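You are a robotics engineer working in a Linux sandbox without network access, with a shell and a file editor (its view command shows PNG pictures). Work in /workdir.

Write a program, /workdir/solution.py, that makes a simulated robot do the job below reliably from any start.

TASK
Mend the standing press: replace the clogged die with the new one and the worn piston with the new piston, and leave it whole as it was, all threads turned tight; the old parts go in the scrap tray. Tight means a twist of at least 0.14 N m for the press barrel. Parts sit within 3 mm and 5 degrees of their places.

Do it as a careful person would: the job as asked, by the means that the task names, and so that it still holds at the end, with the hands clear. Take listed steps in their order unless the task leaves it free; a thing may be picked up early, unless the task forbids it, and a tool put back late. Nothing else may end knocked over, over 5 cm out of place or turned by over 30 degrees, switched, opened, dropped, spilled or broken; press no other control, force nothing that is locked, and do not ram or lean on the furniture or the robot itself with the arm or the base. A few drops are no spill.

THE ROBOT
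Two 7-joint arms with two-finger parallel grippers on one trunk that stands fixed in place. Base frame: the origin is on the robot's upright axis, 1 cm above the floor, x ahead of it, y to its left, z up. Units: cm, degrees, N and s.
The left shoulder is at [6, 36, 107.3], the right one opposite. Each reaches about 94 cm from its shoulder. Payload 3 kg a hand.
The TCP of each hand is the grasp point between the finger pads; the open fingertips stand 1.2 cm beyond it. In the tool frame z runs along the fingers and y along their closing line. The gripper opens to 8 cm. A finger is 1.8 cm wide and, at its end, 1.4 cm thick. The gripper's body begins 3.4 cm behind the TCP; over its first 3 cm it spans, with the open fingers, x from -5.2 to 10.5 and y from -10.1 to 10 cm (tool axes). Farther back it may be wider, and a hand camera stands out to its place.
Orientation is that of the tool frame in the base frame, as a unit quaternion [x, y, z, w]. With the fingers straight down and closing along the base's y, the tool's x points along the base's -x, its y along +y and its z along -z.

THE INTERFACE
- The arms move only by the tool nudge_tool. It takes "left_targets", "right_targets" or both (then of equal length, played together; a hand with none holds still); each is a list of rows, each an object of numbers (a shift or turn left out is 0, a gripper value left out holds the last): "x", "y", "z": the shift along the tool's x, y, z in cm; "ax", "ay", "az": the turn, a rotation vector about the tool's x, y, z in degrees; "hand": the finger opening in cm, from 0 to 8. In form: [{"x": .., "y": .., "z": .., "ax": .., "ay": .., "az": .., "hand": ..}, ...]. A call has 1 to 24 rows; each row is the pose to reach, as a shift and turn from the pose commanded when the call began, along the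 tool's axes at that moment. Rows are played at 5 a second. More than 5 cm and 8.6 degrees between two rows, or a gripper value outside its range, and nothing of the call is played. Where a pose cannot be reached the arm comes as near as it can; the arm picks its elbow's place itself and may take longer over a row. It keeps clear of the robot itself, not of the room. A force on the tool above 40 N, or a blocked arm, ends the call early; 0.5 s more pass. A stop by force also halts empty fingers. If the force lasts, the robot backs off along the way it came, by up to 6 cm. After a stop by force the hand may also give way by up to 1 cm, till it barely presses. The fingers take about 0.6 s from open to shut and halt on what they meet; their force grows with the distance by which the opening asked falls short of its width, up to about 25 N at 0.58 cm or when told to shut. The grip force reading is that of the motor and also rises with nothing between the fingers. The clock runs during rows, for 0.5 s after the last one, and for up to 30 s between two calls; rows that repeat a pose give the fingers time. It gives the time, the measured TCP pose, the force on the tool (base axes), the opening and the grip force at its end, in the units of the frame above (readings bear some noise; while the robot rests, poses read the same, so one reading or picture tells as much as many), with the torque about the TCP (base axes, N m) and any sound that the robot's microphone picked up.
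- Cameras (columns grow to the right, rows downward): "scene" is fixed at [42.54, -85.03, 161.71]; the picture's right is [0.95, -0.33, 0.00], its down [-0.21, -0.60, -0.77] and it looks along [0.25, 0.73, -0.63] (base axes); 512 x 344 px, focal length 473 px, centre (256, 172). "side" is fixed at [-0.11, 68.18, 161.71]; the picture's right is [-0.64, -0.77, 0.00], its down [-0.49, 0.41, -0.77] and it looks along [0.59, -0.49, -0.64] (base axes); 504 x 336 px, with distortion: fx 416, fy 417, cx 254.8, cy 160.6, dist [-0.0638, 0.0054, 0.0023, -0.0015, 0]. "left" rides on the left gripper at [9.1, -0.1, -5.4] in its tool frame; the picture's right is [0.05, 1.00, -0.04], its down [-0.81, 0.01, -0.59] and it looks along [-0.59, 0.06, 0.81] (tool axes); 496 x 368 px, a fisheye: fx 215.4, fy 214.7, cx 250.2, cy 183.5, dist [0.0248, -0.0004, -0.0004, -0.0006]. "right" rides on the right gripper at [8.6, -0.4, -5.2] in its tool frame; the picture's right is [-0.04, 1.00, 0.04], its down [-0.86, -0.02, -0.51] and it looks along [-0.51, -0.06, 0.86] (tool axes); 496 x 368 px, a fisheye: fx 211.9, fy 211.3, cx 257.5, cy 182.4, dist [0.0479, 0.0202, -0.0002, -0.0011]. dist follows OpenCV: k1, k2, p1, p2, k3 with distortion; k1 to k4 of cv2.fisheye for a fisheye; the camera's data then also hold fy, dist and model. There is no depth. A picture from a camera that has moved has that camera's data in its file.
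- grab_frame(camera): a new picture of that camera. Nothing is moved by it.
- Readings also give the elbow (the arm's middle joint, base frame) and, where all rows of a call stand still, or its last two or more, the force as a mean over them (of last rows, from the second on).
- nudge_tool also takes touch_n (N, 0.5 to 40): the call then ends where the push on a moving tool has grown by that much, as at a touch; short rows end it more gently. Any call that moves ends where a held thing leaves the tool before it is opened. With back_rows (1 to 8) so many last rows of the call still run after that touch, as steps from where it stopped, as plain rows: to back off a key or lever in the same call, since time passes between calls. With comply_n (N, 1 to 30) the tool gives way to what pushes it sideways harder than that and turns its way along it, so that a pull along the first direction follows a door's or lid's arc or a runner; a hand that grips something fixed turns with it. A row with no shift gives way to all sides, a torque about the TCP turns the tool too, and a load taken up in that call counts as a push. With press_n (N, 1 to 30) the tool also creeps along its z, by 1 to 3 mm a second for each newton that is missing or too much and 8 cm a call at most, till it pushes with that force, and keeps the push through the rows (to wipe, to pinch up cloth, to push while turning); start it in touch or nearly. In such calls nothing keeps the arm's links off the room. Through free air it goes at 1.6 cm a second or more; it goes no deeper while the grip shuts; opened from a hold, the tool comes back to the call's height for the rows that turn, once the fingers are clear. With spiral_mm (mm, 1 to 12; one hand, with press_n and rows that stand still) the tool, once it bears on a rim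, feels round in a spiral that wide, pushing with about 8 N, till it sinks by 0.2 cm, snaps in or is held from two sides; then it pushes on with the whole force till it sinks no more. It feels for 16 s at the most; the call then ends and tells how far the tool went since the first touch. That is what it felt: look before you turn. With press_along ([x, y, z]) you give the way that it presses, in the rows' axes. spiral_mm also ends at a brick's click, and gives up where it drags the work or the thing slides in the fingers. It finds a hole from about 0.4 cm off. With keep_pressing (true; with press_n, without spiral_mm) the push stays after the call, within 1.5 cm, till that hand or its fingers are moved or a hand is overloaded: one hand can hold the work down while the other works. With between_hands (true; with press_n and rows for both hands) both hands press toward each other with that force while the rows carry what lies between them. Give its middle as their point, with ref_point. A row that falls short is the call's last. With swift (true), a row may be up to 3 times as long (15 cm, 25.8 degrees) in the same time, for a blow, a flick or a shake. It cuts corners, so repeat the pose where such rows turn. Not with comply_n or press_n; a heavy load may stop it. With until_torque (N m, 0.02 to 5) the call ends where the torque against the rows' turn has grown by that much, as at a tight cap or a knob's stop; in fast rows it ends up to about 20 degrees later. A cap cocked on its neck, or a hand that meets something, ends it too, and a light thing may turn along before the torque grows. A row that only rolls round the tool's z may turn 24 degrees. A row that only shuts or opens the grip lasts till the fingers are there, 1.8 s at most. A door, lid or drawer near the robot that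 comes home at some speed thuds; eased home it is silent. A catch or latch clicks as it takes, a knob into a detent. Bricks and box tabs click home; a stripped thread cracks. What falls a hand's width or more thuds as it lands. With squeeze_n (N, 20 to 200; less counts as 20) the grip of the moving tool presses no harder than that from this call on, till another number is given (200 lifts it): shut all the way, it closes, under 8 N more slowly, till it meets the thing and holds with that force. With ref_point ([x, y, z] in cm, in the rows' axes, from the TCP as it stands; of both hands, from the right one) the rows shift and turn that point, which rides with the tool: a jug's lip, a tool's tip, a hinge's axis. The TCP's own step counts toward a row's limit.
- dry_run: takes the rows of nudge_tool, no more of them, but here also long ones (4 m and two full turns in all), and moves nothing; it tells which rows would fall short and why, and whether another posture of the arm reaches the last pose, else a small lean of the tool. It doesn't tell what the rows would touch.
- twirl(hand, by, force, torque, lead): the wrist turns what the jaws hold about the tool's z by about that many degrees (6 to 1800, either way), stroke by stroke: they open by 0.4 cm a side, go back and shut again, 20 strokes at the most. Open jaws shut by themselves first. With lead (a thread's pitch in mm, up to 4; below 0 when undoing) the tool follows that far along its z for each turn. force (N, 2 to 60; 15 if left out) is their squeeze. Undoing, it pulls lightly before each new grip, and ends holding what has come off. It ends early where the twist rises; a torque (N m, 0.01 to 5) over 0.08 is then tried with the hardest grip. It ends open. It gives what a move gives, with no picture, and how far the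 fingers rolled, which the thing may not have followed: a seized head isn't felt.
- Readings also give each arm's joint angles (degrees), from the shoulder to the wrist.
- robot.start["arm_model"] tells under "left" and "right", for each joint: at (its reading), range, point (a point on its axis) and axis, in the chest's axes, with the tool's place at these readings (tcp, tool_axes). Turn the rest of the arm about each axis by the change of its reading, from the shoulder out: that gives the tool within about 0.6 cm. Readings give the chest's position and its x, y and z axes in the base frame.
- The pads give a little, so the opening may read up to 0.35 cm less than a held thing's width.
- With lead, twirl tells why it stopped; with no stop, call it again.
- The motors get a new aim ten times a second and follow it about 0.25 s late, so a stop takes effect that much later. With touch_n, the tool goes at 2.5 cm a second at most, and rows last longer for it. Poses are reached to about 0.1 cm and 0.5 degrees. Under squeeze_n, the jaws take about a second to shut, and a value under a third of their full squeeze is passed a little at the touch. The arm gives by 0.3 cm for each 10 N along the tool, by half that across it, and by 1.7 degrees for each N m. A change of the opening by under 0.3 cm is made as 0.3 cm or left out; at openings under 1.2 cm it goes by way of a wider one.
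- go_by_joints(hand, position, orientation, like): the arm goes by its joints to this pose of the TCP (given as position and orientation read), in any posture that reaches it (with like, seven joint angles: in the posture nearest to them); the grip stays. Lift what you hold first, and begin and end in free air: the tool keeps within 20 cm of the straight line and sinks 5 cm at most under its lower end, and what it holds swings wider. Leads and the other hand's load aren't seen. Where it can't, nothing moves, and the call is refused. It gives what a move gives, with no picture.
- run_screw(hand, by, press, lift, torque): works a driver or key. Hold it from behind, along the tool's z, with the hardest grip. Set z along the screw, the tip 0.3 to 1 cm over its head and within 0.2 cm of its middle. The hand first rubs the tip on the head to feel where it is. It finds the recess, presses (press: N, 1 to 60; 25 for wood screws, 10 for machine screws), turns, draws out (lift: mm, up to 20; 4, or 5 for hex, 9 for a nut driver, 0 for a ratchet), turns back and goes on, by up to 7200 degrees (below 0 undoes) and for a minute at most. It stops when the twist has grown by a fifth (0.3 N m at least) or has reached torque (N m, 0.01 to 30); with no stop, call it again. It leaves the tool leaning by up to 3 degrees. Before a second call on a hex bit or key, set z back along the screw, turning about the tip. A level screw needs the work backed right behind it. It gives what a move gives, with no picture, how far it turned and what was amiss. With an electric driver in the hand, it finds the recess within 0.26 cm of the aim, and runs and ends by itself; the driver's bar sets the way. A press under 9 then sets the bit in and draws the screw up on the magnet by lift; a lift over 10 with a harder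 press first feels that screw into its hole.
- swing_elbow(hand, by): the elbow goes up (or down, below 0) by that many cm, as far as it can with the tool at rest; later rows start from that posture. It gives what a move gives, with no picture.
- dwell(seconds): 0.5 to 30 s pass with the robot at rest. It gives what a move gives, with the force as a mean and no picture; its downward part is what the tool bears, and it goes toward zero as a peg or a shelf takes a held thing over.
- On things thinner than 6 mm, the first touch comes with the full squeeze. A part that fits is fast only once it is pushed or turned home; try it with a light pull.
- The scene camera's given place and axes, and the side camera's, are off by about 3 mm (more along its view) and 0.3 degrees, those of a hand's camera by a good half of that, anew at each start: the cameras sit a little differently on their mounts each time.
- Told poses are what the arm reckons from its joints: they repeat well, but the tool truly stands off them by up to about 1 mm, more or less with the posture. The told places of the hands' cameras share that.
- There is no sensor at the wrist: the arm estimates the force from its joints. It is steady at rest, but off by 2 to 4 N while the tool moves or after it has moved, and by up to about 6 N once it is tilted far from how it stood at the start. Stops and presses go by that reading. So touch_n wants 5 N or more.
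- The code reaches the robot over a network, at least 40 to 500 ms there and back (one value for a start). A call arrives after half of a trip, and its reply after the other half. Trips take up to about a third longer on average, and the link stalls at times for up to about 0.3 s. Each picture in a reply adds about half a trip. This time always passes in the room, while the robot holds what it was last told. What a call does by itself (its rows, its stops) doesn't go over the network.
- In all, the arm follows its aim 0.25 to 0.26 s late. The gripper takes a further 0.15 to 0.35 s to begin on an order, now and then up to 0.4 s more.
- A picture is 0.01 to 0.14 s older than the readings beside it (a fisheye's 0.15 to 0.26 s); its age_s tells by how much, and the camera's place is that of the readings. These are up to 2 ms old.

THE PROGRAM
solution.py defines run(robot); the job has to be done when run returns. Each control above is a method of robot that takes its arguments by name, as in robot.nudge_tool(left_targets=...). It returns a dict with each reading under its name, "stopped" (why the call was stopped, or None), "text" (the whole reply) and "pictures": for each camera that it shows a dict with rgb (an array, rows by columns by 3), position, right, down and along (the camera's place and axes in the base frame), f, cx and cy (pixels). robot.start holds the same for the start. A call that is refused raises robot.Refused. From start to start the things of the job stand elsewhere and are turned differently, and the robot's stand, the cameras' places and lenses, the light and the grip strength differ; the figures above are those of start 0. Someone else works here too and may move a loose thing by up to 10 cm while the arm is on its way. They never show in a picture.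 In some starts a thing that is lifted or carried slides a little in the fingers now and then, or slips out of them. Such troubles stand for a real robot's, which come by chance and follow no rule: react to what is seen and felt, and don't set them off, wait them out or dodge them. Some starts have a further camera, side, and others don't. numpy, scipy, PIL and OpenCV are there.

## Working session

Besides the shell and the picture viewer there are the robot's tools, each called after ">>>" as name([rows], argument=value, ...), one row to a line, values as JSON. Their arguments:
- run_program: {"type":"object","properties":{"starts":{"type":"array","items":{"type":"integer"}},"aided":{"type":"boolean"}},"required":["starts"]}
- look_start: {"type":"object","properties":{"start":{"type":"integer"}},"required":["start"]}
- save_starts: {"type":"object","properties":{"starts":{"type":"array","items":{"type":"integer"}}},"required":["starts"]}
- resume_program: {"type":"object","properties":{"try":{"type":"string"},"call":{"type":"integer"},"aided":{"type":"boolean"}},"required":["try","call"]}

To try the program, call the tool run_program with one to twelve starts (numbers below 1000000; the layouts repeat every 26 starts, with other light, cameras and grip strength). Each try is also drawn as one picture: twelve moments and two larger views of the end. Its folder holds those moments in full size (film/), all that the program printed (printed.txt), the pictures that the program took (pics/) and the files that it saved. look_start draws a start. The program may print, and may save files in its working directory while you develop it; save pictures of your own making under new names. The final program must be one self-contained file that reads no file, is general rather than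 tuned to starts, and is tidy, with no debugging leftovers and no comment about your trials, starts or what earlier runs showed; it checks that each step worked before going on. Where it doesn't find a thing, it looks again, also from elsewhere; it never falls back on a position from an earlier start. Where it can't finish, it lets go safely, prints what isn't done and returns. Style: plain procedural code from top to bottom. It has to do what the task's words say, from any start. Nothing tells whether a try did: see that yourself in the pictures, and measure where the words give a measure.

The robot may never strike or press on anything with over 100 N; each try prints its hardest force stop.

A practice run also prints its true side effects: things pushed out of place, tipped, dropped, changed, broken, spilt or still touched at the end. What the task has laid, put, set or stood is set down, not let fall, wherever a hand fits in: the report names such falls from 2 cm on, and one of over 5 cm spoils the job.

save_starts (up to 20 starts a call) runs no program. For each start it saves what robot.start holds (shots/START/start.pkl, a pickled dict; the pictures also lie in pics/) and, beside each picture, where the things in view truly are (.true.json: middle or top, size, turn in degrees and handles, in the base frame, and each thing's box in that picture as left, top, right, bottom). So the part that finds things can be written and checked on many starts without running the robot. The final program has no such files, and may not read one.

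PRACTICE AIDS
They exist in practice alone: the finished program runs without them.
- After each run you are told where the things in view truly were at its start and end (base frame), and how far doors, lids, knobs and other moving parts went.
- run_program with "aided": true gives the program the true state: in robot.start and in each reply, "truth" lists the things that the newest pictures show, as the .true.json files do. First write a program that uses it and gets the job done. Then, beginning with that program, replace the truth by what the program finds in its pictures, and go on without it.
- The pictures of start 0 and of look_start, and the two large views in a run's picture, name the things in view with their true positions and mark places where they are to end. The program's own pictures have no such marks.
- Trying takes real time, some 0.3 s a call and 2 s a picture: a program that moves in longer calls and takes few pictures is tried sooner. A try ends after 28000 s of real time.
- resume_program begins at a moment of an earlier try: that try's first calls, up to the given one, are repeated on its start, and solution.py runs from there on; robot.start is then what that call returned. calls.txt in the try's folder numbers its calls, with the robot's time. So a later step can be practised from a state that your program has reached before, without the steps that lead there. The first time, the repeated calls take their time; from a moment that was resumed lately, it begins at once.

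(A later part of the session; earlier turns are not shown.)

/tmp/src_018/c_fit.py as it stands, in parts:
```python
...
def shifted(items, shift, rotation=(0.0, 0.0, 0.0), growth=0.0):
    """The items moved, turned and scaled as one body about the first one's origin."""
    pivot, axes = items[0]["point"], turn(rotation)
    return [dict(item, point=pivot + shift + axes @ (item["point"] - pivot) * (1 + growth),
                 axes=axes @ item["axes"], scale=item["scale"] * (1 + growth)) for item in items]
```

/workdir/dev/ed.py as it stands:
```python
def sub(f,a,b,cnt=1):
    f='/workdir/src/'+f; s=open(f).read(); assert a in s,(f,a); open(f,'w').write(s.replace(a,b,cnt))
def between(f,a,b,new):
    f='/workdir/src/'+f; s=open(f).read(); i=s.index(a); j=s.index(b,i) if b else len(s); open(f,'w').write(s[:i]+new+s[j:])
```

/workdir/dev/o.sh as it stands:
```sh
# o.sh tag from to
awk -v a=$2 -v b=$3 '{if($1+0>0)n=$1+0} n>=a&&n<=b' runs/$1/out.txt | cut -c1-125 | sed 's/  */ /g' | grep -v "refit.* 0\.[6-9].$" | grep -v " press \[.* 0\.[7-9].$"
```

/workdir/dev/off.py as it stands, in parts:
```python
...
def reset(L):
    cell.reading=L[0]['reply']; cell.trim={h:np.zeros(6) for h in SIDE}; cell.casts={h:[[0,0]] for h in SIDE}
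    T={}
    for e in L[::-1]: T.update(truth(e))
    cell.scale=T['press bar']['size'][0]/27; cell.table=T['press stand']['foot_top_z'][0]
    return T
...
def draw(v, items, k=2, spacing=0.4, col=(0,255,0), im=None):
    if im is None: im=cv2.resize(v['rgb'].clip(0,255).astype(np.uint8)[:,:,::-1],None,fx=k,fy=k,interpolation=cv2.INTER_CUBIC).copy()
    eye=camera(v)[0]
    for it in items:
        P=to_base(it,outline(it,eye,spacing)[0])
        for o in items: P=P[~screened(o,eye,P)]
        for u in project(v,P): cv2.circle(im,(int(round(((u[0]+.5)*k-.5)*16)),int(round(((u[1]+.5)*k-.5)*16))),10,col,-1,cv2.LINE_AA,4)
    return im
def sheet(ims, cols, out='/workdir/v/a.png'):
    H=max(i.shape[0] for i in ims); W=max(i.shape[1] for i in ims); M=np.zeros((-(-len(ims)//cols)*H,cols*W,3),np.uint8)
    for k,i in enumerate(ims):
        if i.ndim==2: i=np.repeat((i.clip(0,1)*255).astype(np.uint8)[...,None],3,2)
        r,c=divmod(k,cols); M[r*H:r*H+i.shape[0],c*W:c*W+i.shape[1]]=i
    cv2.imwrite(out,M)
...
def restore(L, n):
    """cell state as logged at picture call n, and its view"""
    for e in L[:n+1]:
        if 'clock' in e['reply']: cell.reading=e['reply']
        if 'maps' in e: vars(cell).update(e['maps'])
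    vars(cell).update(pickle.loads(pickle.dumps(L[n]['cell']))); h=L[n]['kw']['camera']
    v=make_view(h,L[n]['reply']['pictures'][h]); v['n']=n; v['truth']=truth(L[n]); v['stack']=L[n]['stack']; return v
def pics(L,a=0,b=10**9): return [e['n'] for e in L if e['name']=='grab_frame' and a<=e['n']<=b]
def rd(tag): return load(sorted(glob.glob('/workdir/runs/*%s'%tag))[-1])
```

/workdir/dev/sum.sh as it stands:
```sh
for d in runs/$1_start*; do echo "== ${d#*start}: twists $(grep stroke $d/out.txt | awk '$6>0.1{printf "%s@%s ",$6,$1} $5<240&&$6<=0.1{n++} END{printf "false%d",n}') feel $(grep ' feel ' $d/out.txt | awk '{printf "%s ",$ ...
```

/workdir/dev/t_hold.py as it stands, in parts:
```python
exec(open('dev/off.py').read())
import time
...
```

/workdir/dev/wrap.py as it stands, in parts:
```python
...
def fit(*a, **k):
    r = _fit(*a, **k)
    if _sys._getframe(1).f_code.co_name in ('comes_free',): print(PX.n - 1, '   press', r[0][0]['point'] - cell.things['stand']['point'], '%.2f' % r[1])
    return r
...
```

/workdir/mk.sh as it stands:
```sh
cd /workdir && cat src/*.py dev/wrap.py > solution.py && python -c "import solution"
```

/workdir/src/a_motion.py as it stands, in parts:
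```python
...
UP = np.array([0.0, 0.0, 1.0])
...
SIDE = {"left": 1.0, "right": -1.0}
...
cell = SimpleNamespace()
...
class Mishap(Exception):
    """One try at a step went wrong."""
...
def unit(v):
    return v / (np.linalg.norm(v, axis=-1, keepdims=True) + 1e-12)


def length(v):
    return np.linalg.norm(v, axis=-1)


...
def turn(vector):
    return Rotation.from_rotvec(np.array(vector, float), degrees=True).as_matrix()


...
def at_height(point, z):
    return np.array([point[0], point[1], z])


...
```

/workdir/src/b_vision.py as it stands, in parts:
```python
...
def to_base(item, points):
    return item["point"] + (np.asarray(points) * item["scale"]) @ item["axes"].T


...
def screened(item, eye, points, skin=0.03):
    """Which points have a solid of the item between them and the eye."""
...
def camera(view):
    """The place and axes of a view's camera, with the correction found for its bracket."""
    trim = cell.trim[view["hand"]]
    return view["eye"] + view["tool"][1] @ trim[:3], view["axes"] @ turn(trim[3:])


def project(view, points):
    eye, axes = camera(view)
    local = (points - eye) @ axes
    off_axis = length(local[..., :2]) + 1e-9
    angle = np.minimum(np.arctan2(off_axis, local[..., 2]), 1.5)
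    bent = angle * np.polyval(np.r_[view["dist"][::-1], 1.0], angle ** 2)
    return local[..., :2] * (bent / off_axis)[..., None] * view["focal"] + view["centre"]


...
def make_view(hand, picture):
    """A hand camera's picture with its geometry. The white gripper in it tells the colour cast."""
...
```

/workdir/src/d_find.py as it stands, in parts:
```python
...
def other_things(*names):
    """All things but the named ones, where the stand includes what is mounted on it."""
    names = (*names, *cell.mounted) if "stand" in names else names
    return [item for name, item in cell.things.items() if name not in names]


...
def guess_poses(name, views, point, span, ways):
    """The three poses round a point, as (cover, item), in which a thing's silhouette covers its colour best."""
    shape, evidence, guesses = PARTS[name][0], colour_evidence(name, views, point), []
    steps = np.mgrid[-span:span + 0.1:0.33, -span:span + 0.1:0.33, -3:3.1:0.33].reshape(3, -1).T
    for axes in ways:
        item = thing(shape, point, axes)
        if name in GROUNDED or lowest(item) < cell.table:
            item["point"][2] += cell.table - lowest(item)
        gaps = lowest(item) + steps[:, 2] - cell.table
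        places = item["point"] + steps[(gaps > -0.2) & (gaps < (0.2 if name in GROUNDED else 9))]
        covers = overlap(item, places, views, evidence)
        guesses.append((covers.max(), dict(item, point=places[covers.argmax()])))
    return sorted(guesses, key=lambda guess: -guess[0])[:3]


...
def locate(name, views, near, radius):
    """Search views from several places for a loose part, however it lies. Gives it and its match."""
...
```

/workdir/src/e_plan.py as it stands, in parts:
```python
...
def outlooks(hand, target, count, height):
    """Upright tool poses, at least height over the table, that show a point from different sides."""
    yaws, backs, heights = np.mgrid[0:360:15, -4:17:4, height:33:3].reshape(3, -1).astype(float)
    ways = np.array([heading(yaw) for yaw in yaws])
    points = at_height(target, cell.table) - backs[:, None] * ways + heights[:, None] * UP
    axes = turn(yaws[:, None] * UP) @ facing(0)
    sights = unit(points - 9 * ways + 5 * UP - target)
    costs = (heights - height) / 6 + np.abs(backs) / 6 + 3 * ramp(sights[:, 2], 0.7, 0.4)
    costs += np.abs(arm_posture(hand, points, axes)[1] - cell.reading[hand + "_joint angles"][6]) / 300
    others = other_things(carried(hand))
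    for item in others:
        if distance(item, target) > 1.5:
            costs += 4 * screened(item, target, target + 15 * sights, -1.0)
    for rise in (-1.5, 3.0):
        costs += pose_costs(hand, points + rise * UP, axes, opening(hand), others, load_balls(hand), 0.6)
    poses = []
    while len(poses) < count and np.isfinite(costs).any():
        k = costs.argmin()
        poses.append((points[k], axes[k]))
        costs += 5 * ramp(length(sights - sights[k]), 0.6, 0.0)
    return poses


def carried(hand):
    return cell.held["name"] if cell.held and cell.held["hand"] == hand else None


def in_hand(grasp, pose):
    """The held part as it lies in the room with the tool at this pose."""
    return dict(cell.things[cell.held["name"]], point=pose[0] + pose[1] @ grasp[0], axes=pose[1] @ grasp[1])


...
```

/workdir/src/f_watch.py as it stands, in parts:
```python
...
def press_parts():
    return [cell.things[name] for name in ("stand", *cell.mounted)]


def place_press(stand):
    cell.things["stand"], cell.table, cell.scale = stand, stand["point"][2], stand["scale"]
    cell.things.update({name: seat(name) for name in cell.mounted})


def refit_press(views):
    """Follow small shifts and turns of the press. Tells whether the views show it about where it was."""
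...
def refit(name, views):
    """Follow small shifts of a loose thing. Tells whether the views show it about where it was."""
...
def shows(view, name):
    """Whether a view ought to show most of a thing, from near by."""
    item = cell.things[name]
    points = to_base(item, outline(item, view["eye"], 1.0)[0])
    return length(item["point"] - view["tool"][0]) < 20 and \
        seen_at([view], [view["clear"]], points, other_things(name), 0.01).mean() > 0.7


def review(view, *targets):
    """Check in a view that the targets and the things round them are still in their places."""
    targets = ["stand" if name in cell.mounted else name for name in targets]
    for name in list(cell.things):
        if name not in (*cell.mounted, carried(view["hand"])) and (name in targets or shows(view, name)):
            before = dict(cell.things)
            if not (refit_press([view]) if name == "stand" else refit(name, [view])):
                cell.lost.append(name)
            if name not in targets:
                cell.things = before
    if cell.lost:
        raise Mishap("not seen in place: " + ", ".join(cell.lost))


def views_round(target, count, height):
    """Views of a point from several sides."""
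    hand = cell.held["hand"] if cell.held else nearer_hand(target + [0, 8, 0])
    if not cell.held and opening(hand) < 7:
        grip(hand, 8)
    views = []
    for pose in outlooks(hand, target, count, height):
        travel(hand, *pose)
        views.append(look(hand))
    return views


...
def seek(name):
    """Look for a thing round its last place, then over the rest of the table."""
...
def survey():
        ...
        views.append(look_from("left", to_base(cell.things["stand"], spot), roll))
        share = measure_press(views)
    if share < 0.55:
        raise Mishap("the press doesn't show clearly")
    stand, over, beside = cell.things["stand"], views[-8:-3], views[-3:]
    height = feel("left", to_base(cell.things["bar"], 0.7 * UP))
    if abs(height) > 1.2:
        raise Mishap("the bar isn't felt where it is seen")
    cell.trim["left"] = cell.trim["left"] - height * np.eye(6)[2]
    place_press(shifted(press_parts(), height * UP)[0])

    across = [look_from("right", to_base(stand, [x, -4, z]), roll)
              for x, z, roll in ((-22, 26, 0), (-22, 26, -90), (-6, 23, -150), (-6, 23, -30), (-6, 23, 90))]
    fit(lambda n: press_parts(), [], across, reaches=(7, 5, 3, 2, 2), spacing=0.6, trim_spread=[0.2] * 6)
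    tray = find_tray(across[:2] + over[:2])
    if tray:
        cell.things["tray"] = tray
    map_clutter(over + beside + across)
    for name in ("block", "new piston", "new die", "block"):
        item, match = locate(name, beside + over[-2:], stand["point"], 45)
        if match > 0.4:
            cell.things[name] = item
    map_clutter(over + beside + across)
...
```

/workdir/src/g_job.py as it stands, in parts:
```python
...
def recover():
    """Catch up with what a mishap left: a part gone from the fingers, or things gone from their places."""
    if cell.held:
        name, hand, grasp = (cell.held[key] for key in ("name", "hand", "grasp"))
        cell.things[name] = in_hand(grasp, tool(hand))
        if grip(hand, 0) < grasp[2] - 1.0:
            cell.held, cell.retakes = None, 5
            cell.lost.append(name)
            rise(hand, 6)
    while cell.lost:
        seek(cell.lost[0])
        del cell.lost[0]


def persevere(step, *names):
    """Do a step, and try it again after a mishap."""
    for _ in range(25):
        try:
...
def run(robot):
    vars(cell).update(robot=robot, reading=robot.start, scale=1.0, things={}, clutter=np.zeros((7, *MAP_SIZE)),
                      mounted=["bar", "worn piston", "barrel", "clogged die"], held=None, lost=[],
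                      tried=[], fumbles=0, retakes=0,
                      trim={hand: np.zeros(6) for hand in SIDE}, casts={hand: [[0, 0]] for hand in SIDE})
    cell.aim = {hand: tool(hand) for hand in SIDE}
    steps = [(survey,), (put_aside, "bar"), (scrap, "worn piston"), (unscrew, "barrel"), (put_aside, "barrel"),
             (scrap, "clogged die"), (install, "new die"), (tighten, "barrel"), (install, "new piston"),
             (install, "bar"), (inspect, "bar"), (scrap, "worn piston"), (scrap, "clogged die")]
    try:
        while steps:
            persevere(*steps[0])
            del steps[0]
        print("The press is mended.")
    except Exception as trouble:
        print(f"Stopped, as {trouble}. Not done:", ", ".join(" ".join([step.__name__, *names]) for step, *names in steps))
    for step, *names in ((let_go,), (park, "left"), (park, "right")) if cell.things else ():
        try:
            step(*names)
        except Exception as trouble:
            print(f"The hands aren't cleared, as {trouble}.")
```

```bash
cd /workdir && sh dev/sum.sh 023 2>&1 | cut -c1-200 | head -60; sh dev/o.sh 023_start209 150 420 | head -70; cat dev/ed.py; cat dev/logs.py
```

```text
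== 208: twists 0.26@438 false0 feel -0.18 -0.01 -0.02 -0.01 -0.01  pecks 3 3 3 3 bumps 
== 209: twists false0 feel -0.35  pecks 0 bumps 
   270 scrap clogged die: not seen in place: stand
   297 scrap clogged die: not seen in place: stand
   324 scrap clogged die: not seen in place: stand
   350 scrap clogged die: not seen in place: stand
   376 scrap clogged die: not seen in place: stand
   403 scrap clogged die: not seen in place: stand
   431 scrap clogged die: not seen in place: stand
   458 scrap clogged die: not seen in place: stand
   482 scrap clogged die: not seen in place: stand
   525 scrap clogged die: not seen in place: stand
   630 Stopped, as the stand is nowhere to be seen. Not done: scrap clogged die, install new die, tighten barrel
== 210: twists 0.17@495 0.19@508 0.31@518 false5 feel 0.07 0.02 0.01 0.03 0.03  pecks 3 2 3 3 bumps 
   341 tighten barrel: not seen in place: barrel
== 211: twists 0.16@439 0.11@463 0.13@475 0.27@484 false4 feel -0.05 0.01 -0.02 -0.00 0.01  pecks 3 2 3 3 bumps 
== 212: twists 0.24@440 false1 feel -0.01 -0.02 -0.01 0.03 0.00  pecks 3 2 3 3 bumps 
== 213: twists 0.11@152 0.13@441 0.19@452 0.22@464 0.18@475 0.27@487 false0 feel 0.06 0.00 -0.03 0.00 -0.01  pecks 3 2 3 3 bumps 
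== 214: twists 0.16@212 0.17@223 0.21@502 0.12@523 0.30@536 false7 feel -0.17 0.04 0.02 0.04 0.02  pecks 3 3 3 3 bumps 
   629 scrap clogged die: not seen in place: clogged die
   653 scrap clogged die: not seen in place: clogged die
   677 scrap clogged die: not seen in place: clogged die
   701 scrap clogged die: not seen in place: clogged die
   725 scrap clogged die: not seen in place: clogged die
   749 scrap clogged die: not seen in place: clogged die
   773 scrap clogged die: not seen in place: clogged die
   797 scrap clogged die: not seen in place: clogged die
   821 scrap clogged die: not seen in place: clogged die
   845 scrap clogged die: not seen in place: clogged die
   869 scrap clogged die: not seen in place: clogged die
   893 scrap clogged die: not seen in place: clogged die
== 215: twists 0.18@437 0.26@447 false0 feel 0.39 -0.04 -0.02 -0.02 -0.01  pecks 3 2 3 0 3 bumps 
== 216: twists 0.18@452 0.14@465 0.32@474 false0 feel 0.00 -0.00 -0.01 0.01 0.00  pecks 3 2 3 3 bumps 
== 217: twists 0.28@449 false0 feel 0.25 0.02 -0.00 0.04 0.01  pecks 3 2 3 3 bumps 
== 218: twists 0.19@450 0.34@462 false1 feel 0.05 0.02 -0.00 0.02 0.00  pecks 3 2 3 3 bumps 
== 219: twists 0.25@504 false2 feel 0.27 -0.01 -0.02 0.01 -0.01  pecks 3 3 3 3 bumps 
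159 stroke left -> 240 -0.00
175 stroke left -> 240 -0.02
191 stroke left -> 240 0.02
207 stroke left -> 240 0.03
221 stroke left -> 240 0.05
238 stroke left -> 240 0.01
245 grasp [-0.03 0. 3.48] p-0.2 w3.13
251 == put_aside barrel t404
251 == set_down t404
255 check_grasp -> 0.00
255 grasp [-0.03 0. 3.48] p-0.2 w3.13
258 lower left -> 0.09
264 == scrap clogged die t423
264 == pick clogged die right lean0 c1.8 t423
270 stand False [0. 0.] 0.0
scrap clogged die: not seen in place: stand
271 == seek stand t438
282 locate stand -> [72.33 3.88 73.7 ] t0 0.80
291 locate stand -> [72.36 3.9 73.67] t0 0.80
291 stand True [-0. -0.01] 0.0
292 == scrap clogged die t483
292 == pick clogged die right lean0 c2.1 t483
297 stand False [0. 0.] 0.0
scrap clogged die: not seen in place: stand
298 == seek stand t508
309 locate stand -> [72.37 3.89 73.64] t0 0.80
318 locate stand -> [72.38 3.91 73.61] t0 0.79
318 stand True [-0. -0.01] -0.0
319 == scrap clogged die t550
319 == pick clogged die right lean0 c2.4 t550
324 stand False [0. 0.] 0.0
scrap clogged die: not seen in place: stand
325 == seek stand t575
335 locate stand -> [71.75 2.07 73.58] t0 0.54
344 locate stand -> [72.4 3.91 73.55] t0 0.78
344 stand True [-0. -0.01] -0.0
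345 == scrap clogged die t619
345 == pick clogged die right lean0 c2.7 t619
350 stand False [0. 0.] 0.0
scrap clogged die: not seen in place: stand
351 == seek stand t645
361 locate stand -> [72.38 3.89 73.52] t0 0.77
370 locate stand -> [72.39 3.9 73.49] t0 0.76
370 stand True [0.01 0. ] 0.0
371 == scrap clogged die t688
371 == pick clogged die right lean0 c3.0 t688
376 stand False [0. 0.] 0.0
scrap clogged die: not seen in place: stand
377 == seek stand t713
387 locate stand -> [72.4 3.91 73.46] t0 0.76
396 locate stand -> [72.38 3.89 73.43] t0 0.73
396 stand True [0.01 0.01] 0.0
397 == scrap clogged die t756
397 == pick clogged die right lean0 c3.4 t756
403 stand False [0. 0.] 0.0
scrap clogged die: not seen in place: stand
404 == seek stand t784
415 locate stand -> [71.78 2.01 73.4 ] t0 0.52
def sub(f,a,b,cnt=1):
    f='/workdir/src/'+f; s=open(f).read(); assert a in s,(f,a); open(f,'w').write(s.replace(a,b,cnt))
def between(f,a,b,new):
    f='/workdir/src/'+f; s=open(f).read(); i=s.index(a); j=s.index(b,i) if b else len(s); open(f,'w').write(s[:i]+new+s[j:])
import pickle, glob, numpy as np, re
def load(d):
    out=[]
    with open(d+'/log.pkl','rb') as f:
        while True:
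            try: out.append(pickle.load(f))
            except Exception: break
    return out
def surveys(): return sorted(glob.glob('/workdir/runs/01[23]_start*'),key=lambda d:int(d.split('start')[1]))
def truth(e): 
    T={}
    for t in e['reply'].get('truth') or []:
        T[t['name']+('' if 'centre' in t else ' top')]=t
    return T
```

```bash
cd /workdir && cp -r src /tmp/src_023 && python - <<'E'
exec(open('/workdir/dev/ed.py').read())
sub('b_vision.py','view["axes"] @ turn(trim[3:])','view["axes"] @ turn(trim[3:6])')
sub('b_vision.py','''    bent = angle * np.polyval(np.r_[view["dist"][::-1], 1.0], angle ** 2)
''','''    bent = angle * np.polyval(np.r_[view["dist"][::-1], 1.0], angle ** 2) * (1 + cell.trim[view["hand"]][6])
''')
sub('g_job.py','np.zeros(6) for hand','np.zeros(7) for hand')
sub('f_watch.py','np.eye(6)[2]','np.eye(7)[2]')
s=open('dev/off.py').read()
s=s.replace("cell.trim={h:np.zeros(6) for h in SIDE}","cell.trim={h:np.zeros(7) for h in SIDE}")
s=s.replace("h=L[n]['kw']['camera']\n","h=L[n]['kw']['camera']; cell.trim={k:np.r_[t,0][:7] for k,t in cell.trim.items()}\n")
open('dev/off.py','w').write(s)
E
cat > dev/t_focal.py <<'E'
exec(open('dev/off.py').read())
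for tag in sys.argv[1:]:
    L=rd(tag)
    sv=[n for n in pics(L) if L[n]['stack'][0]=='survey' and L[n]['stack'][1] in ('first_sight','look_from')]
    later=[n for n in pics(L) if n>sv[-1]][:70]
    cell.reading=L[0]['reply']; cell.trim={h:np.zeros(7) for h in SIDE}; cell.casts={h:[[0,0]] for h in SIDE}
    V=[make_view(h,L[0]['reply']['pictures'][h]) for h in SIDE]+[restore(L,n) for n in sv]
    restore(L,sv[-1]); top=to_base(cell.things['bar'],0.7*UP)[2]; old=cell.things['stand']
    for fs in (1e-6,0.01):
        restore(L,sv[-13]); cell.trim={h:np.zeros(7) for h in SIDE}
        for k in range(len(V)-12,len(V)-4):
            parts=press_parts()
            items,share=fit(lambda n: shifted(parts, n[:3], UP * n[3], n[4]), [1.5, 1.5, 1.5, 4, 0.04], V[:k][::-1], reaches=(10, 7, 5, 3, 2, 2), spacing=0.6, trim_spread=[0.2, 0.2, 0.001, 0.1, 0.1, 0.1,fs])
            place_press(items[0])
        h=top-to_base(cell.things['bar'],0.7*UP)[2]
        cell.trim['left']=cell.trim['left']-h*np.eye(7)[2]; place_press(shifted(press_parts(),h*UP)[0])
        _,sr=fit(lambda n: press_parts(), [], V[-5:], reaches=(7, 5, 3, 2, 2), spacing=0.6, trim_spread=[0.2]*6+[fs])
        trim=dict(cell.trim); st=cell.things['stand']; res={'left':[],'right':[]}
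        for n in later:
            v=restore(L,n); cell.trim=dict(trim)
            s=cell.things['stand']; place_press(dict(s,point=at_height(s['point'],st['point'][2]),scale=st['scale']))
            if cell.held: cell.things[cell.held['name']]=in_hand(cell.held['grasp'],v['tool'])
            if length((v['tool'][0]-s['point'])[:2])>14 or 'comes_free' in v['stack']: continue
            parts=press_parts()
            _,s0=fit(lambda n: shifted(parts,[n[0],n[1],0],UP*n[2]),[.4,.4,2],[v],other_things('stand'),(8,5,3,2,2),0.4)
            it,s1=fit(lambda n: shifted(parts,[n[0],n[1],n[3]],UP*n[2]),[.4,.4,2,.3],[v],other_things('stand'),(8,5,3,2,2),0.4)
            if s1>0.5: res[v['hand']].append((s0,s1,it[0]['point'][2]-st['point'][2]))
        print(tag,'f' if fs>1e-3 else '-','h %.2f sc %.4f'%(h,st['scale']),*['| %s f%+.3f z%+.2f n%d min%.2f mean%.2f/%.2f dz%+.2f~%.2f'%(hh[0],trim[hh][6],trim[hh][2],len(r),np.min(r,0)[0],*np.mean(r,0),np.std(r,0)[2]) for hh,r in res.items() if r],flush=True)
E
(python dev/t_focal.py 023_start208 023_start209 023_start210 023_start211 023_start212 023_start213 > /tmp/f1.txt 2>&1 &); python dev/t_focal.py 023_start214 023_start215 023_start216 023_start217 023_start218 023_start219 > /tmp/f2.txt 2>&1; sleep 10; cat /tmp/f1.txt /tmp/f2.txt | cut -c10-
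```

```text
208 - h -0.18 sc 0.9706 | l f+0.000 z+0.18 n12 min0.64 mean0.79/0.80 dz+0.03~0.04 | r f-0.000 z+0.04 n4 min0.61 mean0.66/0.79 dz-0.19~0.02
208 f h 0.39 sc 0.9669 | l f+0.023 z-0.39 n7 min0.35 mean0.64/0.65 dz-0.11~0.22 | r f+0.012 z-0.63 n4 min0.47 mean0.52/0.77 dz+0.35~0.03
209 - h -0.35 sc 1.0143 | l f-0.000 z+0.35 n43 min0.52 mean0.85/0.85 dz+0.03~0.04 | r f+0.000 z+0.21 n10 min0.48 mean0.59/0.79 dz+0.20~0.03
209 f h -0.37 sc 1.0144 | l f-0.001 z+0.37 n43 min0.52 mean0.85/0.85 dz+0.04~0.04 | r f+0.013 z-0.06 n10 min0.35 mean0.52/0.78 dz+0.31~0.03
210 - h 0.07 sc 0.9891 | l f-0.000 z-0.07 n24 min0.68 mean0.83/0.83 dz+0.02~0.03 | r f-0.000 z+0.26 n4 min0.77 mean0.81/0.81 dz-0.03~0.01
210 f h -0.19 sc 0.9881 | l f-0.010 z+0.19 n24 min0.56 mean0.79/0.82 dz-0.06~0.06 | r f-0.006 z+0.44 n4 min0.71 mean0.73/0.81 dz-0.11~0.02
211 - h -0.05 sc 0.9250 | l f+0.000 z+0.05 n15 min0.77 mean0.85/0.86 dz+0.03~0.05 | r f-0.000 z+0.27 n4 min0.76 mean0.81/0.82 dz-0.03~0.01
211 f h -0.03 sc 0.9249 | l f+0.001 z+0.03 n15 min0.78 mean0.85/0.86 dz+0.03~0.05 | r f-0.004 z+0.37 n4 min0.74 mean0.78/0.82 dz-0.07~0.02
212 - h -0.01 sc 0.9792 | l f+0.000 z+0.01 n21 min0.78 mean0.83/0.84 dz+0.02~0.04 | r f+0.000 z+0.17 n4 min0.78 mean0.81/0.82 dz-0.03~0.01
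212 f h 0.06 sc 0.9791 | l f+0.004 z-0.06 n21 min0.77 mean0.82/0.84 dz+0.04~0.04 | r f+0.001 z+0.15 n4 min0.78 mean0.81/0.82 dz-0.03~0.02
213 - h 0.06 sc 0.9517 | l f-0.000 z-0.06 n18 min0.69 mean0.81/0.81 dz+0.01~0.02 | r f+0.000 z-0.13 n7 min0.73 mean0.79/0.81 dz+0.07~0.06
214 - h -0.17 sc 0.9498 | l f+0.000 z+0.17 n21 min0.71 mean0.82/0.82 dz+0.02~0.03 | r f-0.000 z-0.22 n4 min0.79 mean0.81/0.82 dz-0.04~0.02
214 f h 0.07 sc 0.9511 | l f+0.009 z-0.07 n21 min0.66 mean0.76/0.82 dz+0.10~0.06 | r f-0.002 z-0.19 n4 min0.78 mean0.81/0.82 dz-0.06~0.01
215 - h 0.39 sc 0.9574 | l f-0.000 z-0.39 n14 min0.70 mean0.83/0.83 dz+0.01~0.04 | r f+0.000 z+0.08 n4 min0.78 mean0.79/0.81 dz+0.00~0.03
215 f h 0.33 sc 0.9575 | l f-0.003 z-0.33 n14 min0.70 mean0.82/0.83 dz+0.00~0.05 | r f+0.005 z-0.03 n4 min0.69 mean0.75/0.80 dz+0.06~0.04
216 - h 0.00 sc 0.9333 | l f+0.000 z-0.00 n15 min0.75 mean0.84/0.86 dz+0.03~0.04 | r f+0.000 z-0.22 n2 min0.79 mean0.81/0.81 dz+0.02~0.01
216 f h 0.02 sc 0.9333 | l f+0.001 z-0.02 n15 min0.75 mean0.84/0.85 dz+0.03~0.04 | r f+0.000 z-0.23 n2 min0.79 mean0.81/0.81 dz+0.02~0.01
217 - h 0.25 sc 1.0782 | l f-0.000 z-0.25 n20 min0.64 mean0.78/0.79 dz+0.02~0.03 | r f-0.000 z+0.20 n4 min0.73 mean0.77/0.78 dz-0.04~0.04
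217 f h 0.26 sc 1.0781 | l f+0.000 z-0.26 n20 min0.64 mean0.78/0.79 dz+0.02~0.03 | r f-0.006 z+0.35 n4 min0.65 mean0.73/0.78 dz-0.11~0.02
218 - h 0.05 sc 1.0406 | l f+0.000 z-0.05 n21 min0.69 mean0.82/0.83 dz+0.02~0.03
218 f h 0.07 sc 1.0404 | l f+0.001 z-0.07 n21 min0.68 mean0.82/0.83 dz+0.03~0.03
219 - h 0.27 sc 1.0572 | l f+0.000 z-0.27 n19 min0.67 mean0.81/0.83 dz+0.05~0.06 | r f-0.000 z-0.02 n4 min0.78 mean0.81/0.82 dz+0.03~0.02
219 f h 0.30 sc 1.0567 | l f+0.003 z-0.30 n19 min0.68 mean0.81/0.83 dz+0.05~0.06 | r f-0.001 z-0.01 n4 min0.78 mean0.81/0.82 dz+0.03~0.02
```

```bash
cd /workdir && cp /tmp/src_023/*.py src/ && python - <<'E'
s=open('dev/off.py').read()
s=s.replace("np.zeros(7)","np.zeros(6)").replace("; cell.trim={k:np.r_[t,0][:7] for k,t in cell.trim.items()}","")
open('dev/off.py','w').write(s)
E
cat > dev/t_focal.py <<'E'
exec(open('dev/off.py').read())
for tag in sys.argv[1:]:
    L=rd(tag)
    sv=[n for n in pics(L) if L[n]['stack'][0]=='survey' and L[n]['stack'][1] in ('first_sight','look_from')]
    later=[n for n in pics(L) if n>sv[-1] and L[n]['kw']['camera']=='right'][:12]
    V=[restore(L,n) for n in sv[-5:]]
    for z0,sp,reaches in ((0,[.2]*6,(7,5,3,2,2)),(0,[.2]*6,(10,7,5,3,2,2,5,3,2,2)),(0.3,[.2]*6,(7,5,3,2,2)),(-0.3,[.2]*6,(7,5,3,2,2)),(0,[.2]*3+[.02]*3,(7,5,3,2,2))):
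        restore(L,sv[-1]); cell.trim['right']=z0*np.eye(6)[2]
        _,sr=fit(lambda n: press_parts(), [], V, reaches=reaches, spacing=0.6, trim_spread=sp)
        each=[fit(lambda n: press_parts(), [1e-4], [v], reaches=(2,), spacing=0.6)[1] for v in V]
        trim=dict(cell.trim); st=cell.things['stand']; res=[]
        for n in later:
            v=restore(L,n); cell.trim=dict(trim); s=cell.things['stand']
            if cell.held: cell.things[cell.held['name']]=in_hand(cell.held['grasp'],v['tool'])
            if length((v['tool'][0]-s['point'])[:2])>14 or 'comes_free' in v['stack']: continue
            parts=press_parts()
            _,s0=fit(lambda n: shifted(parts,[n[0],n[1],0],UP*n[2]),[.4,.4,2],[v],other_things('stand'),(8,5,3,2,2),0.4)
            it,s1=fit(lambda n: shifted(parts,[n[0],n[1],n[3]],UP*n[2]),[.4,.4,2,.3],[v],other_things('stand'),(8,5,3,2,2),0.4)
            if s1>0.5: res.append((s0,s1,*(it[0]['point']-s['point'])))
        print(tag,'%.2f'%sr,np.array(each),trim['right'],np.mean(res,0),flush=True)
E
(python dev/t_focal.py 023_start208 023_start213 > /tmp/f1.txt 2>&1 &); python dev/t_focal.py 023_start209 023_start210 > /tmp/f2.txt 2>&1; sleep 5; cat /tmp/f1.txt /tmp/f2.txt | cut -c10-
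```

```text
208 0.71 [0.69 0.82 0.78 0.59 0.55] [-0.09  0.08  0.04 -0.19 -0.35  0.53] [ 0.66  0.79 -0.02  0.03 -0.19]
208 0.71 [0.69 0.82 0.78 0.59 0.55] [-0.09  0.08  0.04 -0.19 -0.35  0.53] [ 0.66  0.79 -0.02  0.03 -0.19]
208 0.71 [0.7  0.82 0.77 0.58 0.57] [-0.08  0.08  0.06 -0.22 -0.35  0.53] [ 0.64  0.79 -0.02  0.04 -0.22]
208 0.71 [0.69 0.82 0.78 0.61 0.54] [-0.09  0.08  0.01 -0.15 -0.35  0.54] [ 0.68  0.79 -0.02  0.03 -0.18]
208 0.57 [0.26 0.8  0.77 0.73 0.12] [-0.06 -0.17 -0.01 -0.01 -0.    0.02] [ 0.69  0.79  0.06 -0.12 -0.17]
213 0.68 [0.7  0.83 0.75 0.64 0.18] [ 0.1  -0.02 -0.13  0.12  0.04 -0.21] [0.79 0.81 0.08 0.12 0.09]
213 0.68 [0.7  0.83 0.75 0.63 0.18] [ 0.1  -0.02 -0.13  0.12  0.04 -0.21] [0.79 0.81 0.08 0.12 0.08]
213 0.68 [0.7  0.83 0.75 0.62 0.18] [ 0.1  -0.01 -0.11  0.09  0.03 -0.21] [0.8  0.81 0.08 0.13 0.07]
213 0.69 [0.7  0.83 0.75 0.64 0.18] [ 0.1  -0.01 -0.15  0.14  0.03 -0.2 ] [0.78 0.81 0.07 0.12 0.1 ]
213 0.66 [0.57 0.84 0.75 0.63 0.14] [ 0.13  0.06 -0.13  0.    0.   -0.01] [0.78 0.81 0.05 0.15 0.09]
209 0.74 [0.85 0.79 0.71 0.79 0.54] [-0.15  0.19  0.21 -0.03  0.21 -0.24] [ 0.52  0.79  0.05 -0.09  0.34]
209 0.74 [0.85 0.79 0.71 0.81 0.49] [-0.17  0.2   0.22 -0.    0.21 -0.23] [ 0.54  0.79  0.05 -0.08  0.33]
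209 0.74 [0.85 0.79 0.72 0.79 0.53] [-0.15  0.19  0.22 -0.04  0.22 -0.25] [ 0.53  0.79  0.05 -0.09  0.34]
209 0.74 [0.85 0.79 0.7  0.79 0.55] [-0.15  0.19  0.21 -0.02  0.21 -0.24] [ 0.52  0.79  0.05 -0.09  0.35]
209 0.68 [0.84 0.77 0.55 0.76 0.56] [-0.08  0.29  0.09  0.01  0.01 -0.02] [ 0.47  0.77  0.02 -0.1   0.44]
210 0.79 [0.8  0.86 0.76 0.72 0.76] [ 0.15 -0.1   0.26 -0.06  0.01 -0.03] [ 0.81  0.81 -0.01 -0.04 -0.03]
210 0.79 [0.8  0.86 0.76 0.72 0.75] [ 0.15 -0.1   0.26 -0.06  0.01 -0.03] [ 0.81  0.81 -0.01 -0.04 -0.03]
210 0.79 [0.8  0.86 0.76 0.72 0.77] [ 0.15 -0.1   0.27 -0.07  0.01 -0.03] [ 0.81  0.81 -0.   -0.03 -0.05]
210 0.79 [0.8  0.86 0.76 0.73 0.74] [ 0.15 -0.1   0.24 -0.04  0.01 -0.02] [ 0.81  0.82 -0.   -0.04 -0.02]
210 0.78 [0.79 0.86 0.77 0.72 0.75] [ 0.14 -0.09  0.23 -0.    0.   -0.  ] [ 0.82  0.82 -0.01 -0.04 -0.02]
```

```bash
cd /workdir && cat > /tmp/a.py <<'E'
exec(open('dev/off.py').read())
ims=[]
for tag in ('023_start213','023_start209'):
    L=rd(tag)
    sv=[n for n in pics(L) if L[n]['stack'][0]=='survey' and L[n]['stack'][1] in ('first_sight','look_from')]
    later=[n for n in pics(L) if n>sv[-1]]
    V=[restore(L,n) for n in sv[-2:]]; restore(L,later[0])
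    for v in V: ims.append(draw(v,press_parts(),1.5,0.6)); print(v['n'],v['tool'][0],L[v['n']]['reply']['pictures']['right'].get('age_s'),L[v['n']-1]['reply']['right_joint angles'],L[v['n']-2]['reply']['right_joint angles'])
sheet(ims,2)
E
python /tmp/a.py
```

```text
49 [ 70.   -15.05  95.97] 0.211 [12.3, 28.1, 6.8, 96.1, -3.6, 56.0, -28.0] [12.3, 28.1, 6.7, 96.1, -3.6, 56.0, -27.9]
52 [ 69.98 -15.03  95.96] 0.225 [28.3, 28.5, -11.8, 96.0, 6.5, 56.3, 86.3] [28.2, 28.5, -11.8, 96.0, 6.6, 56.3, 86.3]
49 [73.52 -3.38 97.34] 0.197 [19.9, 43.3, 8.8, 69.0, -6.4, 68.4, -27.0] [20.0, 43.2, 8.8, 69.0, -6.3, 68.4, -26.7]
52 [73.55 -3.46 97.32] 0.19 [32.6, 43.1, -10.3, 69.6, 7.6, 67.9, 86.4] [32.6, 43.1, -10.3, 69.6, 7.7, 67.9, 86.7]
```

View /workdir/v/a.png

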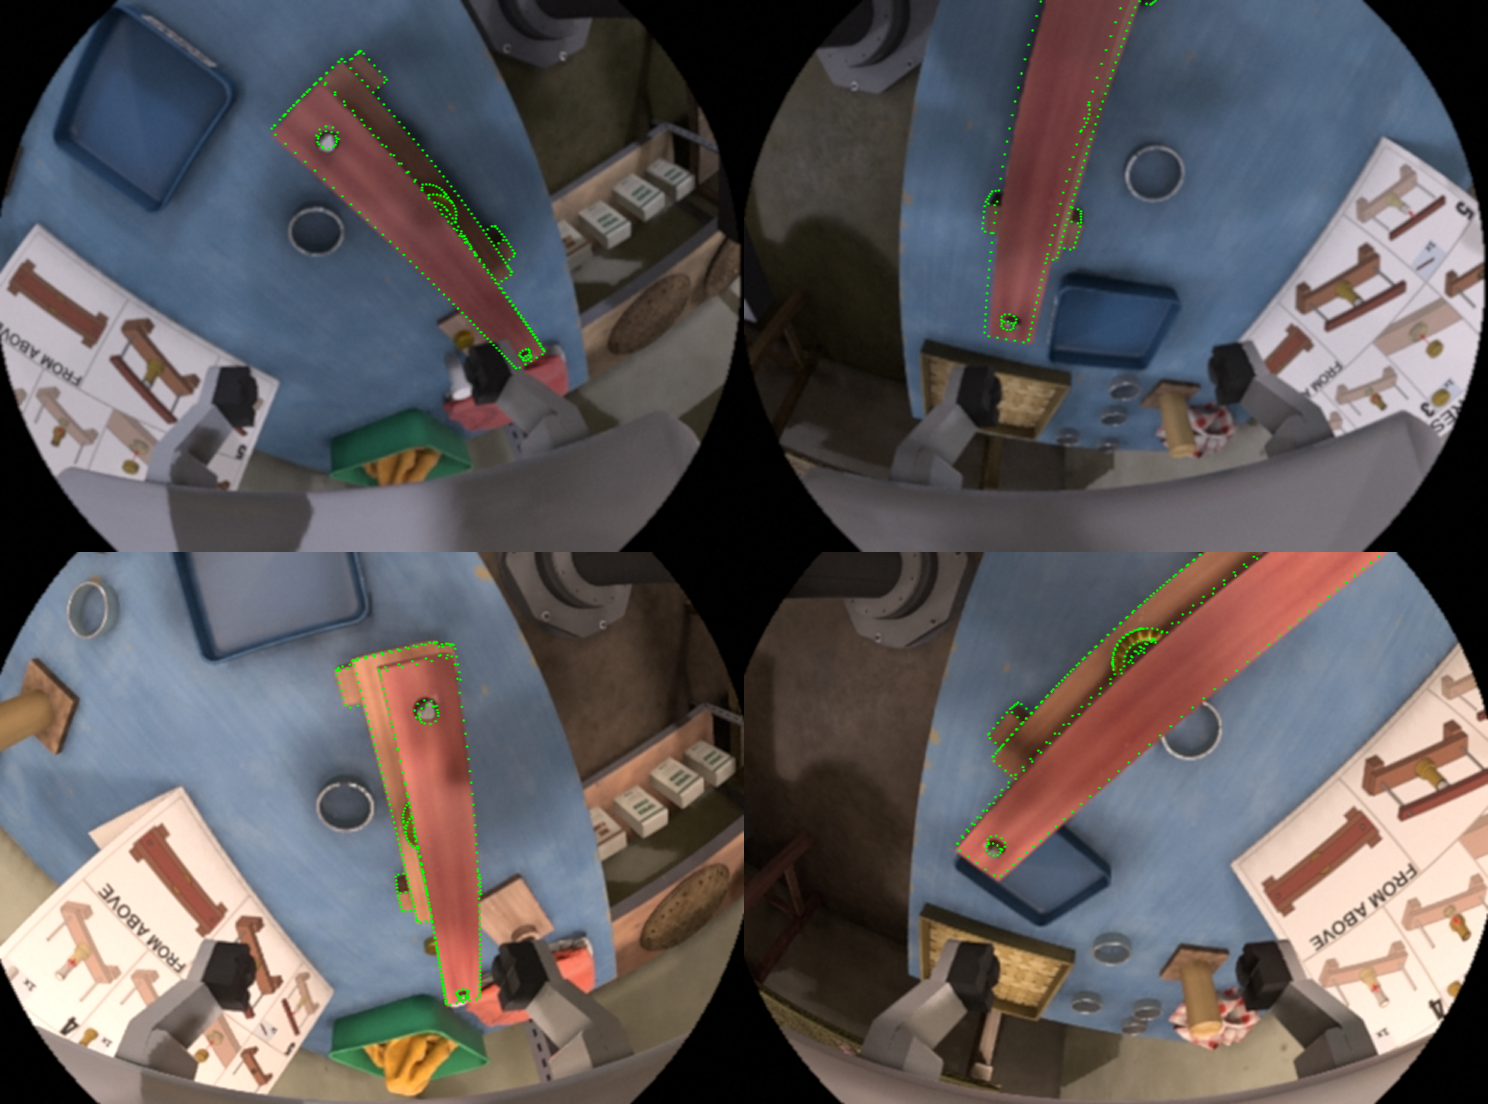

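```bash
cd /workdir && cat > dev/t_focal.py <<'E'
exec(open('dev/off.py').read())
for tag in sys.argv[1:]:
    L=rd(tag)
    sv=[n for n in pics(L) if L[n]['stack'][0]=='survey' and L[n]['stack'][1] in ('first_sight','look_from')]
    later=[n for n in pics(L) if n>sv[-1] and L[n]['kw']['camera']=='right'][:12]
    V=[restore(L,n) for n in sv[-5:]]
    for ws in ([1e-5]*3,[.1,.1,1e-5],[.1,.1,.01],[.1,.1,.1]):
        restore(L,sv[-1]); cell.trim['right']=np.zeros(6); parts=press_parts()
        it,sr=fit(lambda n: shifted(parts,n), ws, V, reaches=(7,5,3,2,2), spacing=0.6, trim_spread=[.2]*6); off=it[0]['point']-parts[0]['point']
        trim=dict(cell.trim); st=cell.things['stand']; res=[]
        for n in later:
            v=restore(L,n); cell.trim=dict(trim); s=cell.things['stand']
            if cell.held: cell.things[cell.held['name']]=in_hand(cell.held['grasp'],v['tool'])
            if length((v['tool'][0]-s['point'])[:2])>14 or 'comes_free' in v['stack']: continue
            parts=press_parts()
            _,s0=fit(lambda n: shifted(parts,[n[0],n[1],0],UP*n[2]),[.4,.4,2],[v],other_things('stand'),(8,5,3,2,2),0.4)
            it,s1=fit(lambda n: shifted(parts,[n[0],n[1],n[3]],UP*n[2]),[.4,.4,2,.3],[v],other_things('stand'),(8,5,3,2,2),0.4)
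            if s1>0.5: res.append((s0,s1,it[0]['point'][2]-s['point'][2]))
        print(tag,'%.2f'%sr,off,trim['right'],np.mean(res,0) if res else '',flush=True)
E
(python dev/t_focal.py 023_start208 023_start213 023_start211 023_start214 > /tmp/f1.txt 2>&1 &); python dev/t_focal.py 023_start209 023_start210 023_start217 023_start219 > /tmp/f2.txt 2>&1; sleep 5; cat /tmp/f1.txt /tmp/f2.txt | cut -c10-
```

```text
208 0.71 [-0.  0.  0.] [-0.09  0.08  0.04 -0.19 -0.35  0.53] [ 0.66  0.79 -0.19]
208 0.83 [-0.12  0.04 -0.  ] [-0.03  0.02 -0.06 -0.28 -0.17  0.28] [ 0.76  0.79 -0.09]
208 0.83 [-0.12  0.04 -0.  ] [-0.03  0.02 -0.06 -0.28 -0.17  0.28] [ 0.76  0.79 -0.09]
208 0.83 [-0.12  0.04 -0.01] [-0.03  0.02 -0.05 -0.28 -0.17  0.28] [ 0.75  0.79 -0.1 ]
213 0.68 [ 0.  0. -0.] [ 0.1  -0.02 -0.13  0.12  0.04 -0.21] [0.79 0.81 0.08]
213 0.83 [ 0.16  0.04 -0.  ] [ 0.16 -0.13 -0.04 -0.04  0.05  0.14] [0.8  0.81 0.  ]
213 0.83 [ 0.16  0.05 -0.  ] [ 0.16 -0.13 -0.04 -0.04  0.05  0.14] [0.8  0.81 0.  ]
213 0.83 [ 0.16  0.04 -0.  ] [ 0.16 -0.13 -0.04 -0.04  0.05  0.14] [ 0.8   0.81 -0.  ]
211 0.81 [-0. -0.  0.] [-0.04  0.18  0.27 -0.02 -0.21 -0.03] [ 0.81  0.82 -0.03]
211 0.87 [-0.06 -0.05  0.  ] [-0.01  0.13  0.25 -0.07 -0.04 -0.2 ] [ 0.82  0.82 -0.  ]
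211 0.87 [-0.06 -0.05  0.  ] [-0.01  0.13  0.25 -0.07 -0.04 -0.2 ] [ 0.82  0.82 -0.  ]
211 0.87 [-0.06 -0.05  0.05] [-0.01  0.13  0.2  -0.07 -0.04 -0.2 ] [0.8  0.82 0.04]
214 0.84 [-0. -0. -0.] [ 0.14 -0.13 -0.22  0.05  0.15  0.22] [ 0.82  0.82 -0.04]
214 0.85 [-0.02 -0.02 -0.  ] [ 0.18 -0.14 -0.23 -0.03  0.2   0.19] [ 0.82  0.82 -0.02]
214 0.85 [-0.02 -0.02 -0.  ] [ 0.18 -0.14 -0.23 -0.03  0.2   0.19] [ 0.82  0.82 -0.02]
214 0.85 [-0.02 -0.02 -0.05] [ 0.18 -0.14 -0.18 -0.03  0.19  0.19] [ 0.8   0.82 -0.06]
209 0.74 [ 0. -0.  0.] [-0.15  0.19  0.21 -0.03  0.21 -0.24] [0.52 0.79 0.34]
209 0.85 [ 0.08 -0.11  0.  ] [-0.23  0.15  0.4  -0.01  0.2  -0.07] [0.66 0.79 0.16]
209 0.85 [ 0.08 -0.11  0.  ] [-0.23  0.15  0.39 -0.01  0.2  -0.07] [0.66 0.79 0.16]
209 0.85 [ 0.08 -0.11  0.08] [-0.23  0.15  0.32 -0.01  0.2  -0.07] [0.61 0.79 0.24]
210 0.79 [-0. -0.  0.] [ 0.15 -0.1   0.26 -0.06  0.01 -0.03] [ 0.81  0.81 -0.03]
210 0.86 [-0.04 -0.09  0.  ] [ 0.14 -0.15  0.22  0.03  0.17 -0.19] [ 0.82  0.82 -0.01]
210 0.86 [-0.04 -0.09  0.  ] [ 0.14 -0.15  0.22  0.03  0.17 -0.19] [ 0.82  0.82 -0.01]
210 0.86 [-0.04 -0.09  0.04] [ 0.14 -0.15  0.18  0.03  0.17 -0.19] [0.81 0.82 0.04]
217 0.77 [-0. -0.  0.] [ 0.    0.05  0.2  -0.15 -0.13  0.17] [ 0.77  0.78 -0.04]
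217 0.83 [-0.09 -0.03  0.  ] [ 0.06  0.01  0.16 -0.22 -0.   -0.02] [0.77 0.78 0.01]
217 0.83 [-0.09 -0.03  0.  ] [ 0.06  0.01  0.16 -0.22 -0.   -0.02] [0.77 0.78 0.01]
217 0.83 [-0.09 -0.03  0.03] [ 0.06  0.01  0.13 -0.22 -0.   -0.02] [0.76 0.78 0.04]
219 0.79 [-0. -0. -0.] [-0.01 -0.   -0.02 -0.16 -0.05  0.29] [0.81 0.82 0.03]
219 0.84 [-0.06 -0.01 -0.  ] [ 0.   -0.04 -0.01 -0.17  0.09  0.13] [0.81 0.82 0.02]
219 0.84 [-0.06 -0.01 -0.  ] [ 0.   -0.04 -0.01 -0.17  0.09  0.13] [0.81 0.82 0.02]
219 0.84 [-0.06 -0.01 -0.  ] [ 0.   -0.04 -0.01 -0.17  0.09  0.13] [0.81 0.82 0.02]
```

```bash
cd /workdir && python - <<'E'
exec(open('/workdir/dev/ed.py').read())
sub('f_watch.py','''    fit(lambda n: press_parts(), [], across, reaches=(7, 5, 3, 2, 2), spacing=0.6, trim_spread=[0.2] * 6)
''','''    # The two arms reckon their places a little differently, so the press may seem shifted.
    fit(lambda n: shifted(press_parts(), [*n, 0]), [0.1, 0.1], across, reaches=(7, 5, 3, 2, 2), spacing=0.6,
        trim_spread=[0.2] * 6)
''')
sub('e_plan.py','''    sights = unit(points - 9 * ways + 5 * UP - target)
''','''    eyes = points - 9 * ways + 5 * UP
    sights = unit(eyes - target)
''')
sub('e_plan.py','costs += 4 * screened(item, target, target + 15 * sights, -1.0)','costs += 6 * screened(item, target, eyes, -1.0)')
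between('f_watch.py','def review(','def views_round','''def review(view, *targets):
    """Check in a view that the targets and the things round them are still in their places."""
    targets, missing = ["stand" if name in cell.mounted else name for name in targets], set()
    for name in list(cell.things):
        if name not in (*cell.mounted, carried(view["hand"])) and (name in targets or shows(view, name)):
            before = dict(cell.things)
            if not (refit_press([view]) if name == "stand" else refit(name, [view])):
                missing.add(name)
            if name not in targets:
                cell.things = before
    # A thing that a search has found unmoved is only hard to see from here.
    cell.lost += sorted(missing - cell.unmoved)
    if cell.lost:
        raise Mishap("not seen in place: " + ", ".join(cell.lost))
    cell.unmoved -= missing


''')
sub('g_job.py','''    while cell.lost:
        seek(cell.lost[0])
        del cell.lost[0]
''','''    while cell.lost:
        name = cell.lost[0]
        last = cell.things[name]["point"]
        seek(name)
        if name in cell.things and length(cell.things[name]["point"] - last) < 0.8:
            cell.unmoved.add(name)
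        del cell.lost[0]
''')
sub('g_job.py','tried=[], fumbles=0, retakes=0,\n','unmoved=set(), tried=[], fumbles=0, retakes=0,\n')
sub('d_find.py','-span:span + 0.1:0.33, -span:span + 0.1:0.33, -3:3.1:0.33]','-span:span + 0.1:1 / 3, -span:span + 0.1:1 / 3, -3:3.1:1 / 3]')
E
sh dev/o.sh 023_start210 325 375; grep -n "cell.lost" src/*.py
```

```text
325 lower left -> -0.13
334 lower left -> 0.02
335 feel left -> 0.02
336 == tighten barrel t546
336 == install barrel t546
336 == pick barrel left lean0 c0.0 t546
341 refit barrel [0.29 0.49 0. ] t0.0 0.02
tighten barrel: not seen in place: barrel
342 == seek barrel t554
352 locate barrel -> [75.44 21.77 77.44] t0 0.79
361 locate barrel -> [75.41 21.76 77.44] t0 0.82
362 == tighten barrel t586
362 == install barrel t586
362 == pick barrel left lean0 c0.0 t586
370 grasp [-0.02 0. 3.67] p-0.3 w3.08
372 == mate barrel t603
src/d_find.py:238:    rivals = [item for item in other_things(name, *cell.lost) if item["shape"] in ("die", "piston", "barrel") and not grounded]
src/d_find.py:264:        found = [(item, match * (0.75 if embedded(item, other_things(name, *cell.lost)) else 1)) for item, match in found]
src/f_watch.py:121:    cell.lost += sorted(missing - cell.unmoved)
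src/f_watch.py:122:    if cell.lost:
src/f_watch.py:123:        raise Mishap("not seen in place: " + ", ".join(cell.lost))
src/f_watch.py:168:        views = views_round(at_height(target, cell.table), 3, 26 if "stand" in cell.lost else 20)
src/g_job.py:52:    cell.lost.append(name)
src/g_job.py:157:        cell.lost.append(name)
src/g_job.py:192:        cell.lost.append(name)
src/g_job.py:421:            cell.lost += [name] if height < 0 or shape == "die" else []
src/g_job.py:434:        cell.lost += ["stand", name] if match < 0.42 else ["stand"]
src/g_job.py:449:            cell.lost.append(name)
src/g_job.py:451:    while cell.lost:
src/g_job.py:452:        name = cell.lost[0]
src/g_job.py:457:        del cell.lost[0]
src/g_job.py:473:    cell.lost = []
```

```bash
cd /workdir && sh mk.sh && python -c "import solution" && cat > /tmp/a.py <<'E'
exec(open('dev/off.py').read())
L=rd('023_start214'); v=restore(L,629); t=cell.things['clogged die']['point']; print(v['tool'][0],v['eye'],t)
print(outlooks(v['hand'],t,1,13))
L=rd('023_start209'); V=[restore(L,n) for n in pics(L,271,282)]; print(cell.table, locate('stand',V,cell.things['stand']['point'],26)[0]['point'])
E
python /tmp/a.py; du -sh runs; rm -rf runs/00[3-9]_* 
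```

```text
[68.56 -5.55 86.43] [60.18 -3.26 91.72] [76.32 -7.6  74.52]
[(array([68.32, -7.6 , 86.45]), array([[-1.,  0.,  0.],
       [ 0.,  1.,  0.],
       [ 0.,  0., -1.]]))]
73.72801910317544 [72.32  3.89 73.73]
7.2G	runs
```

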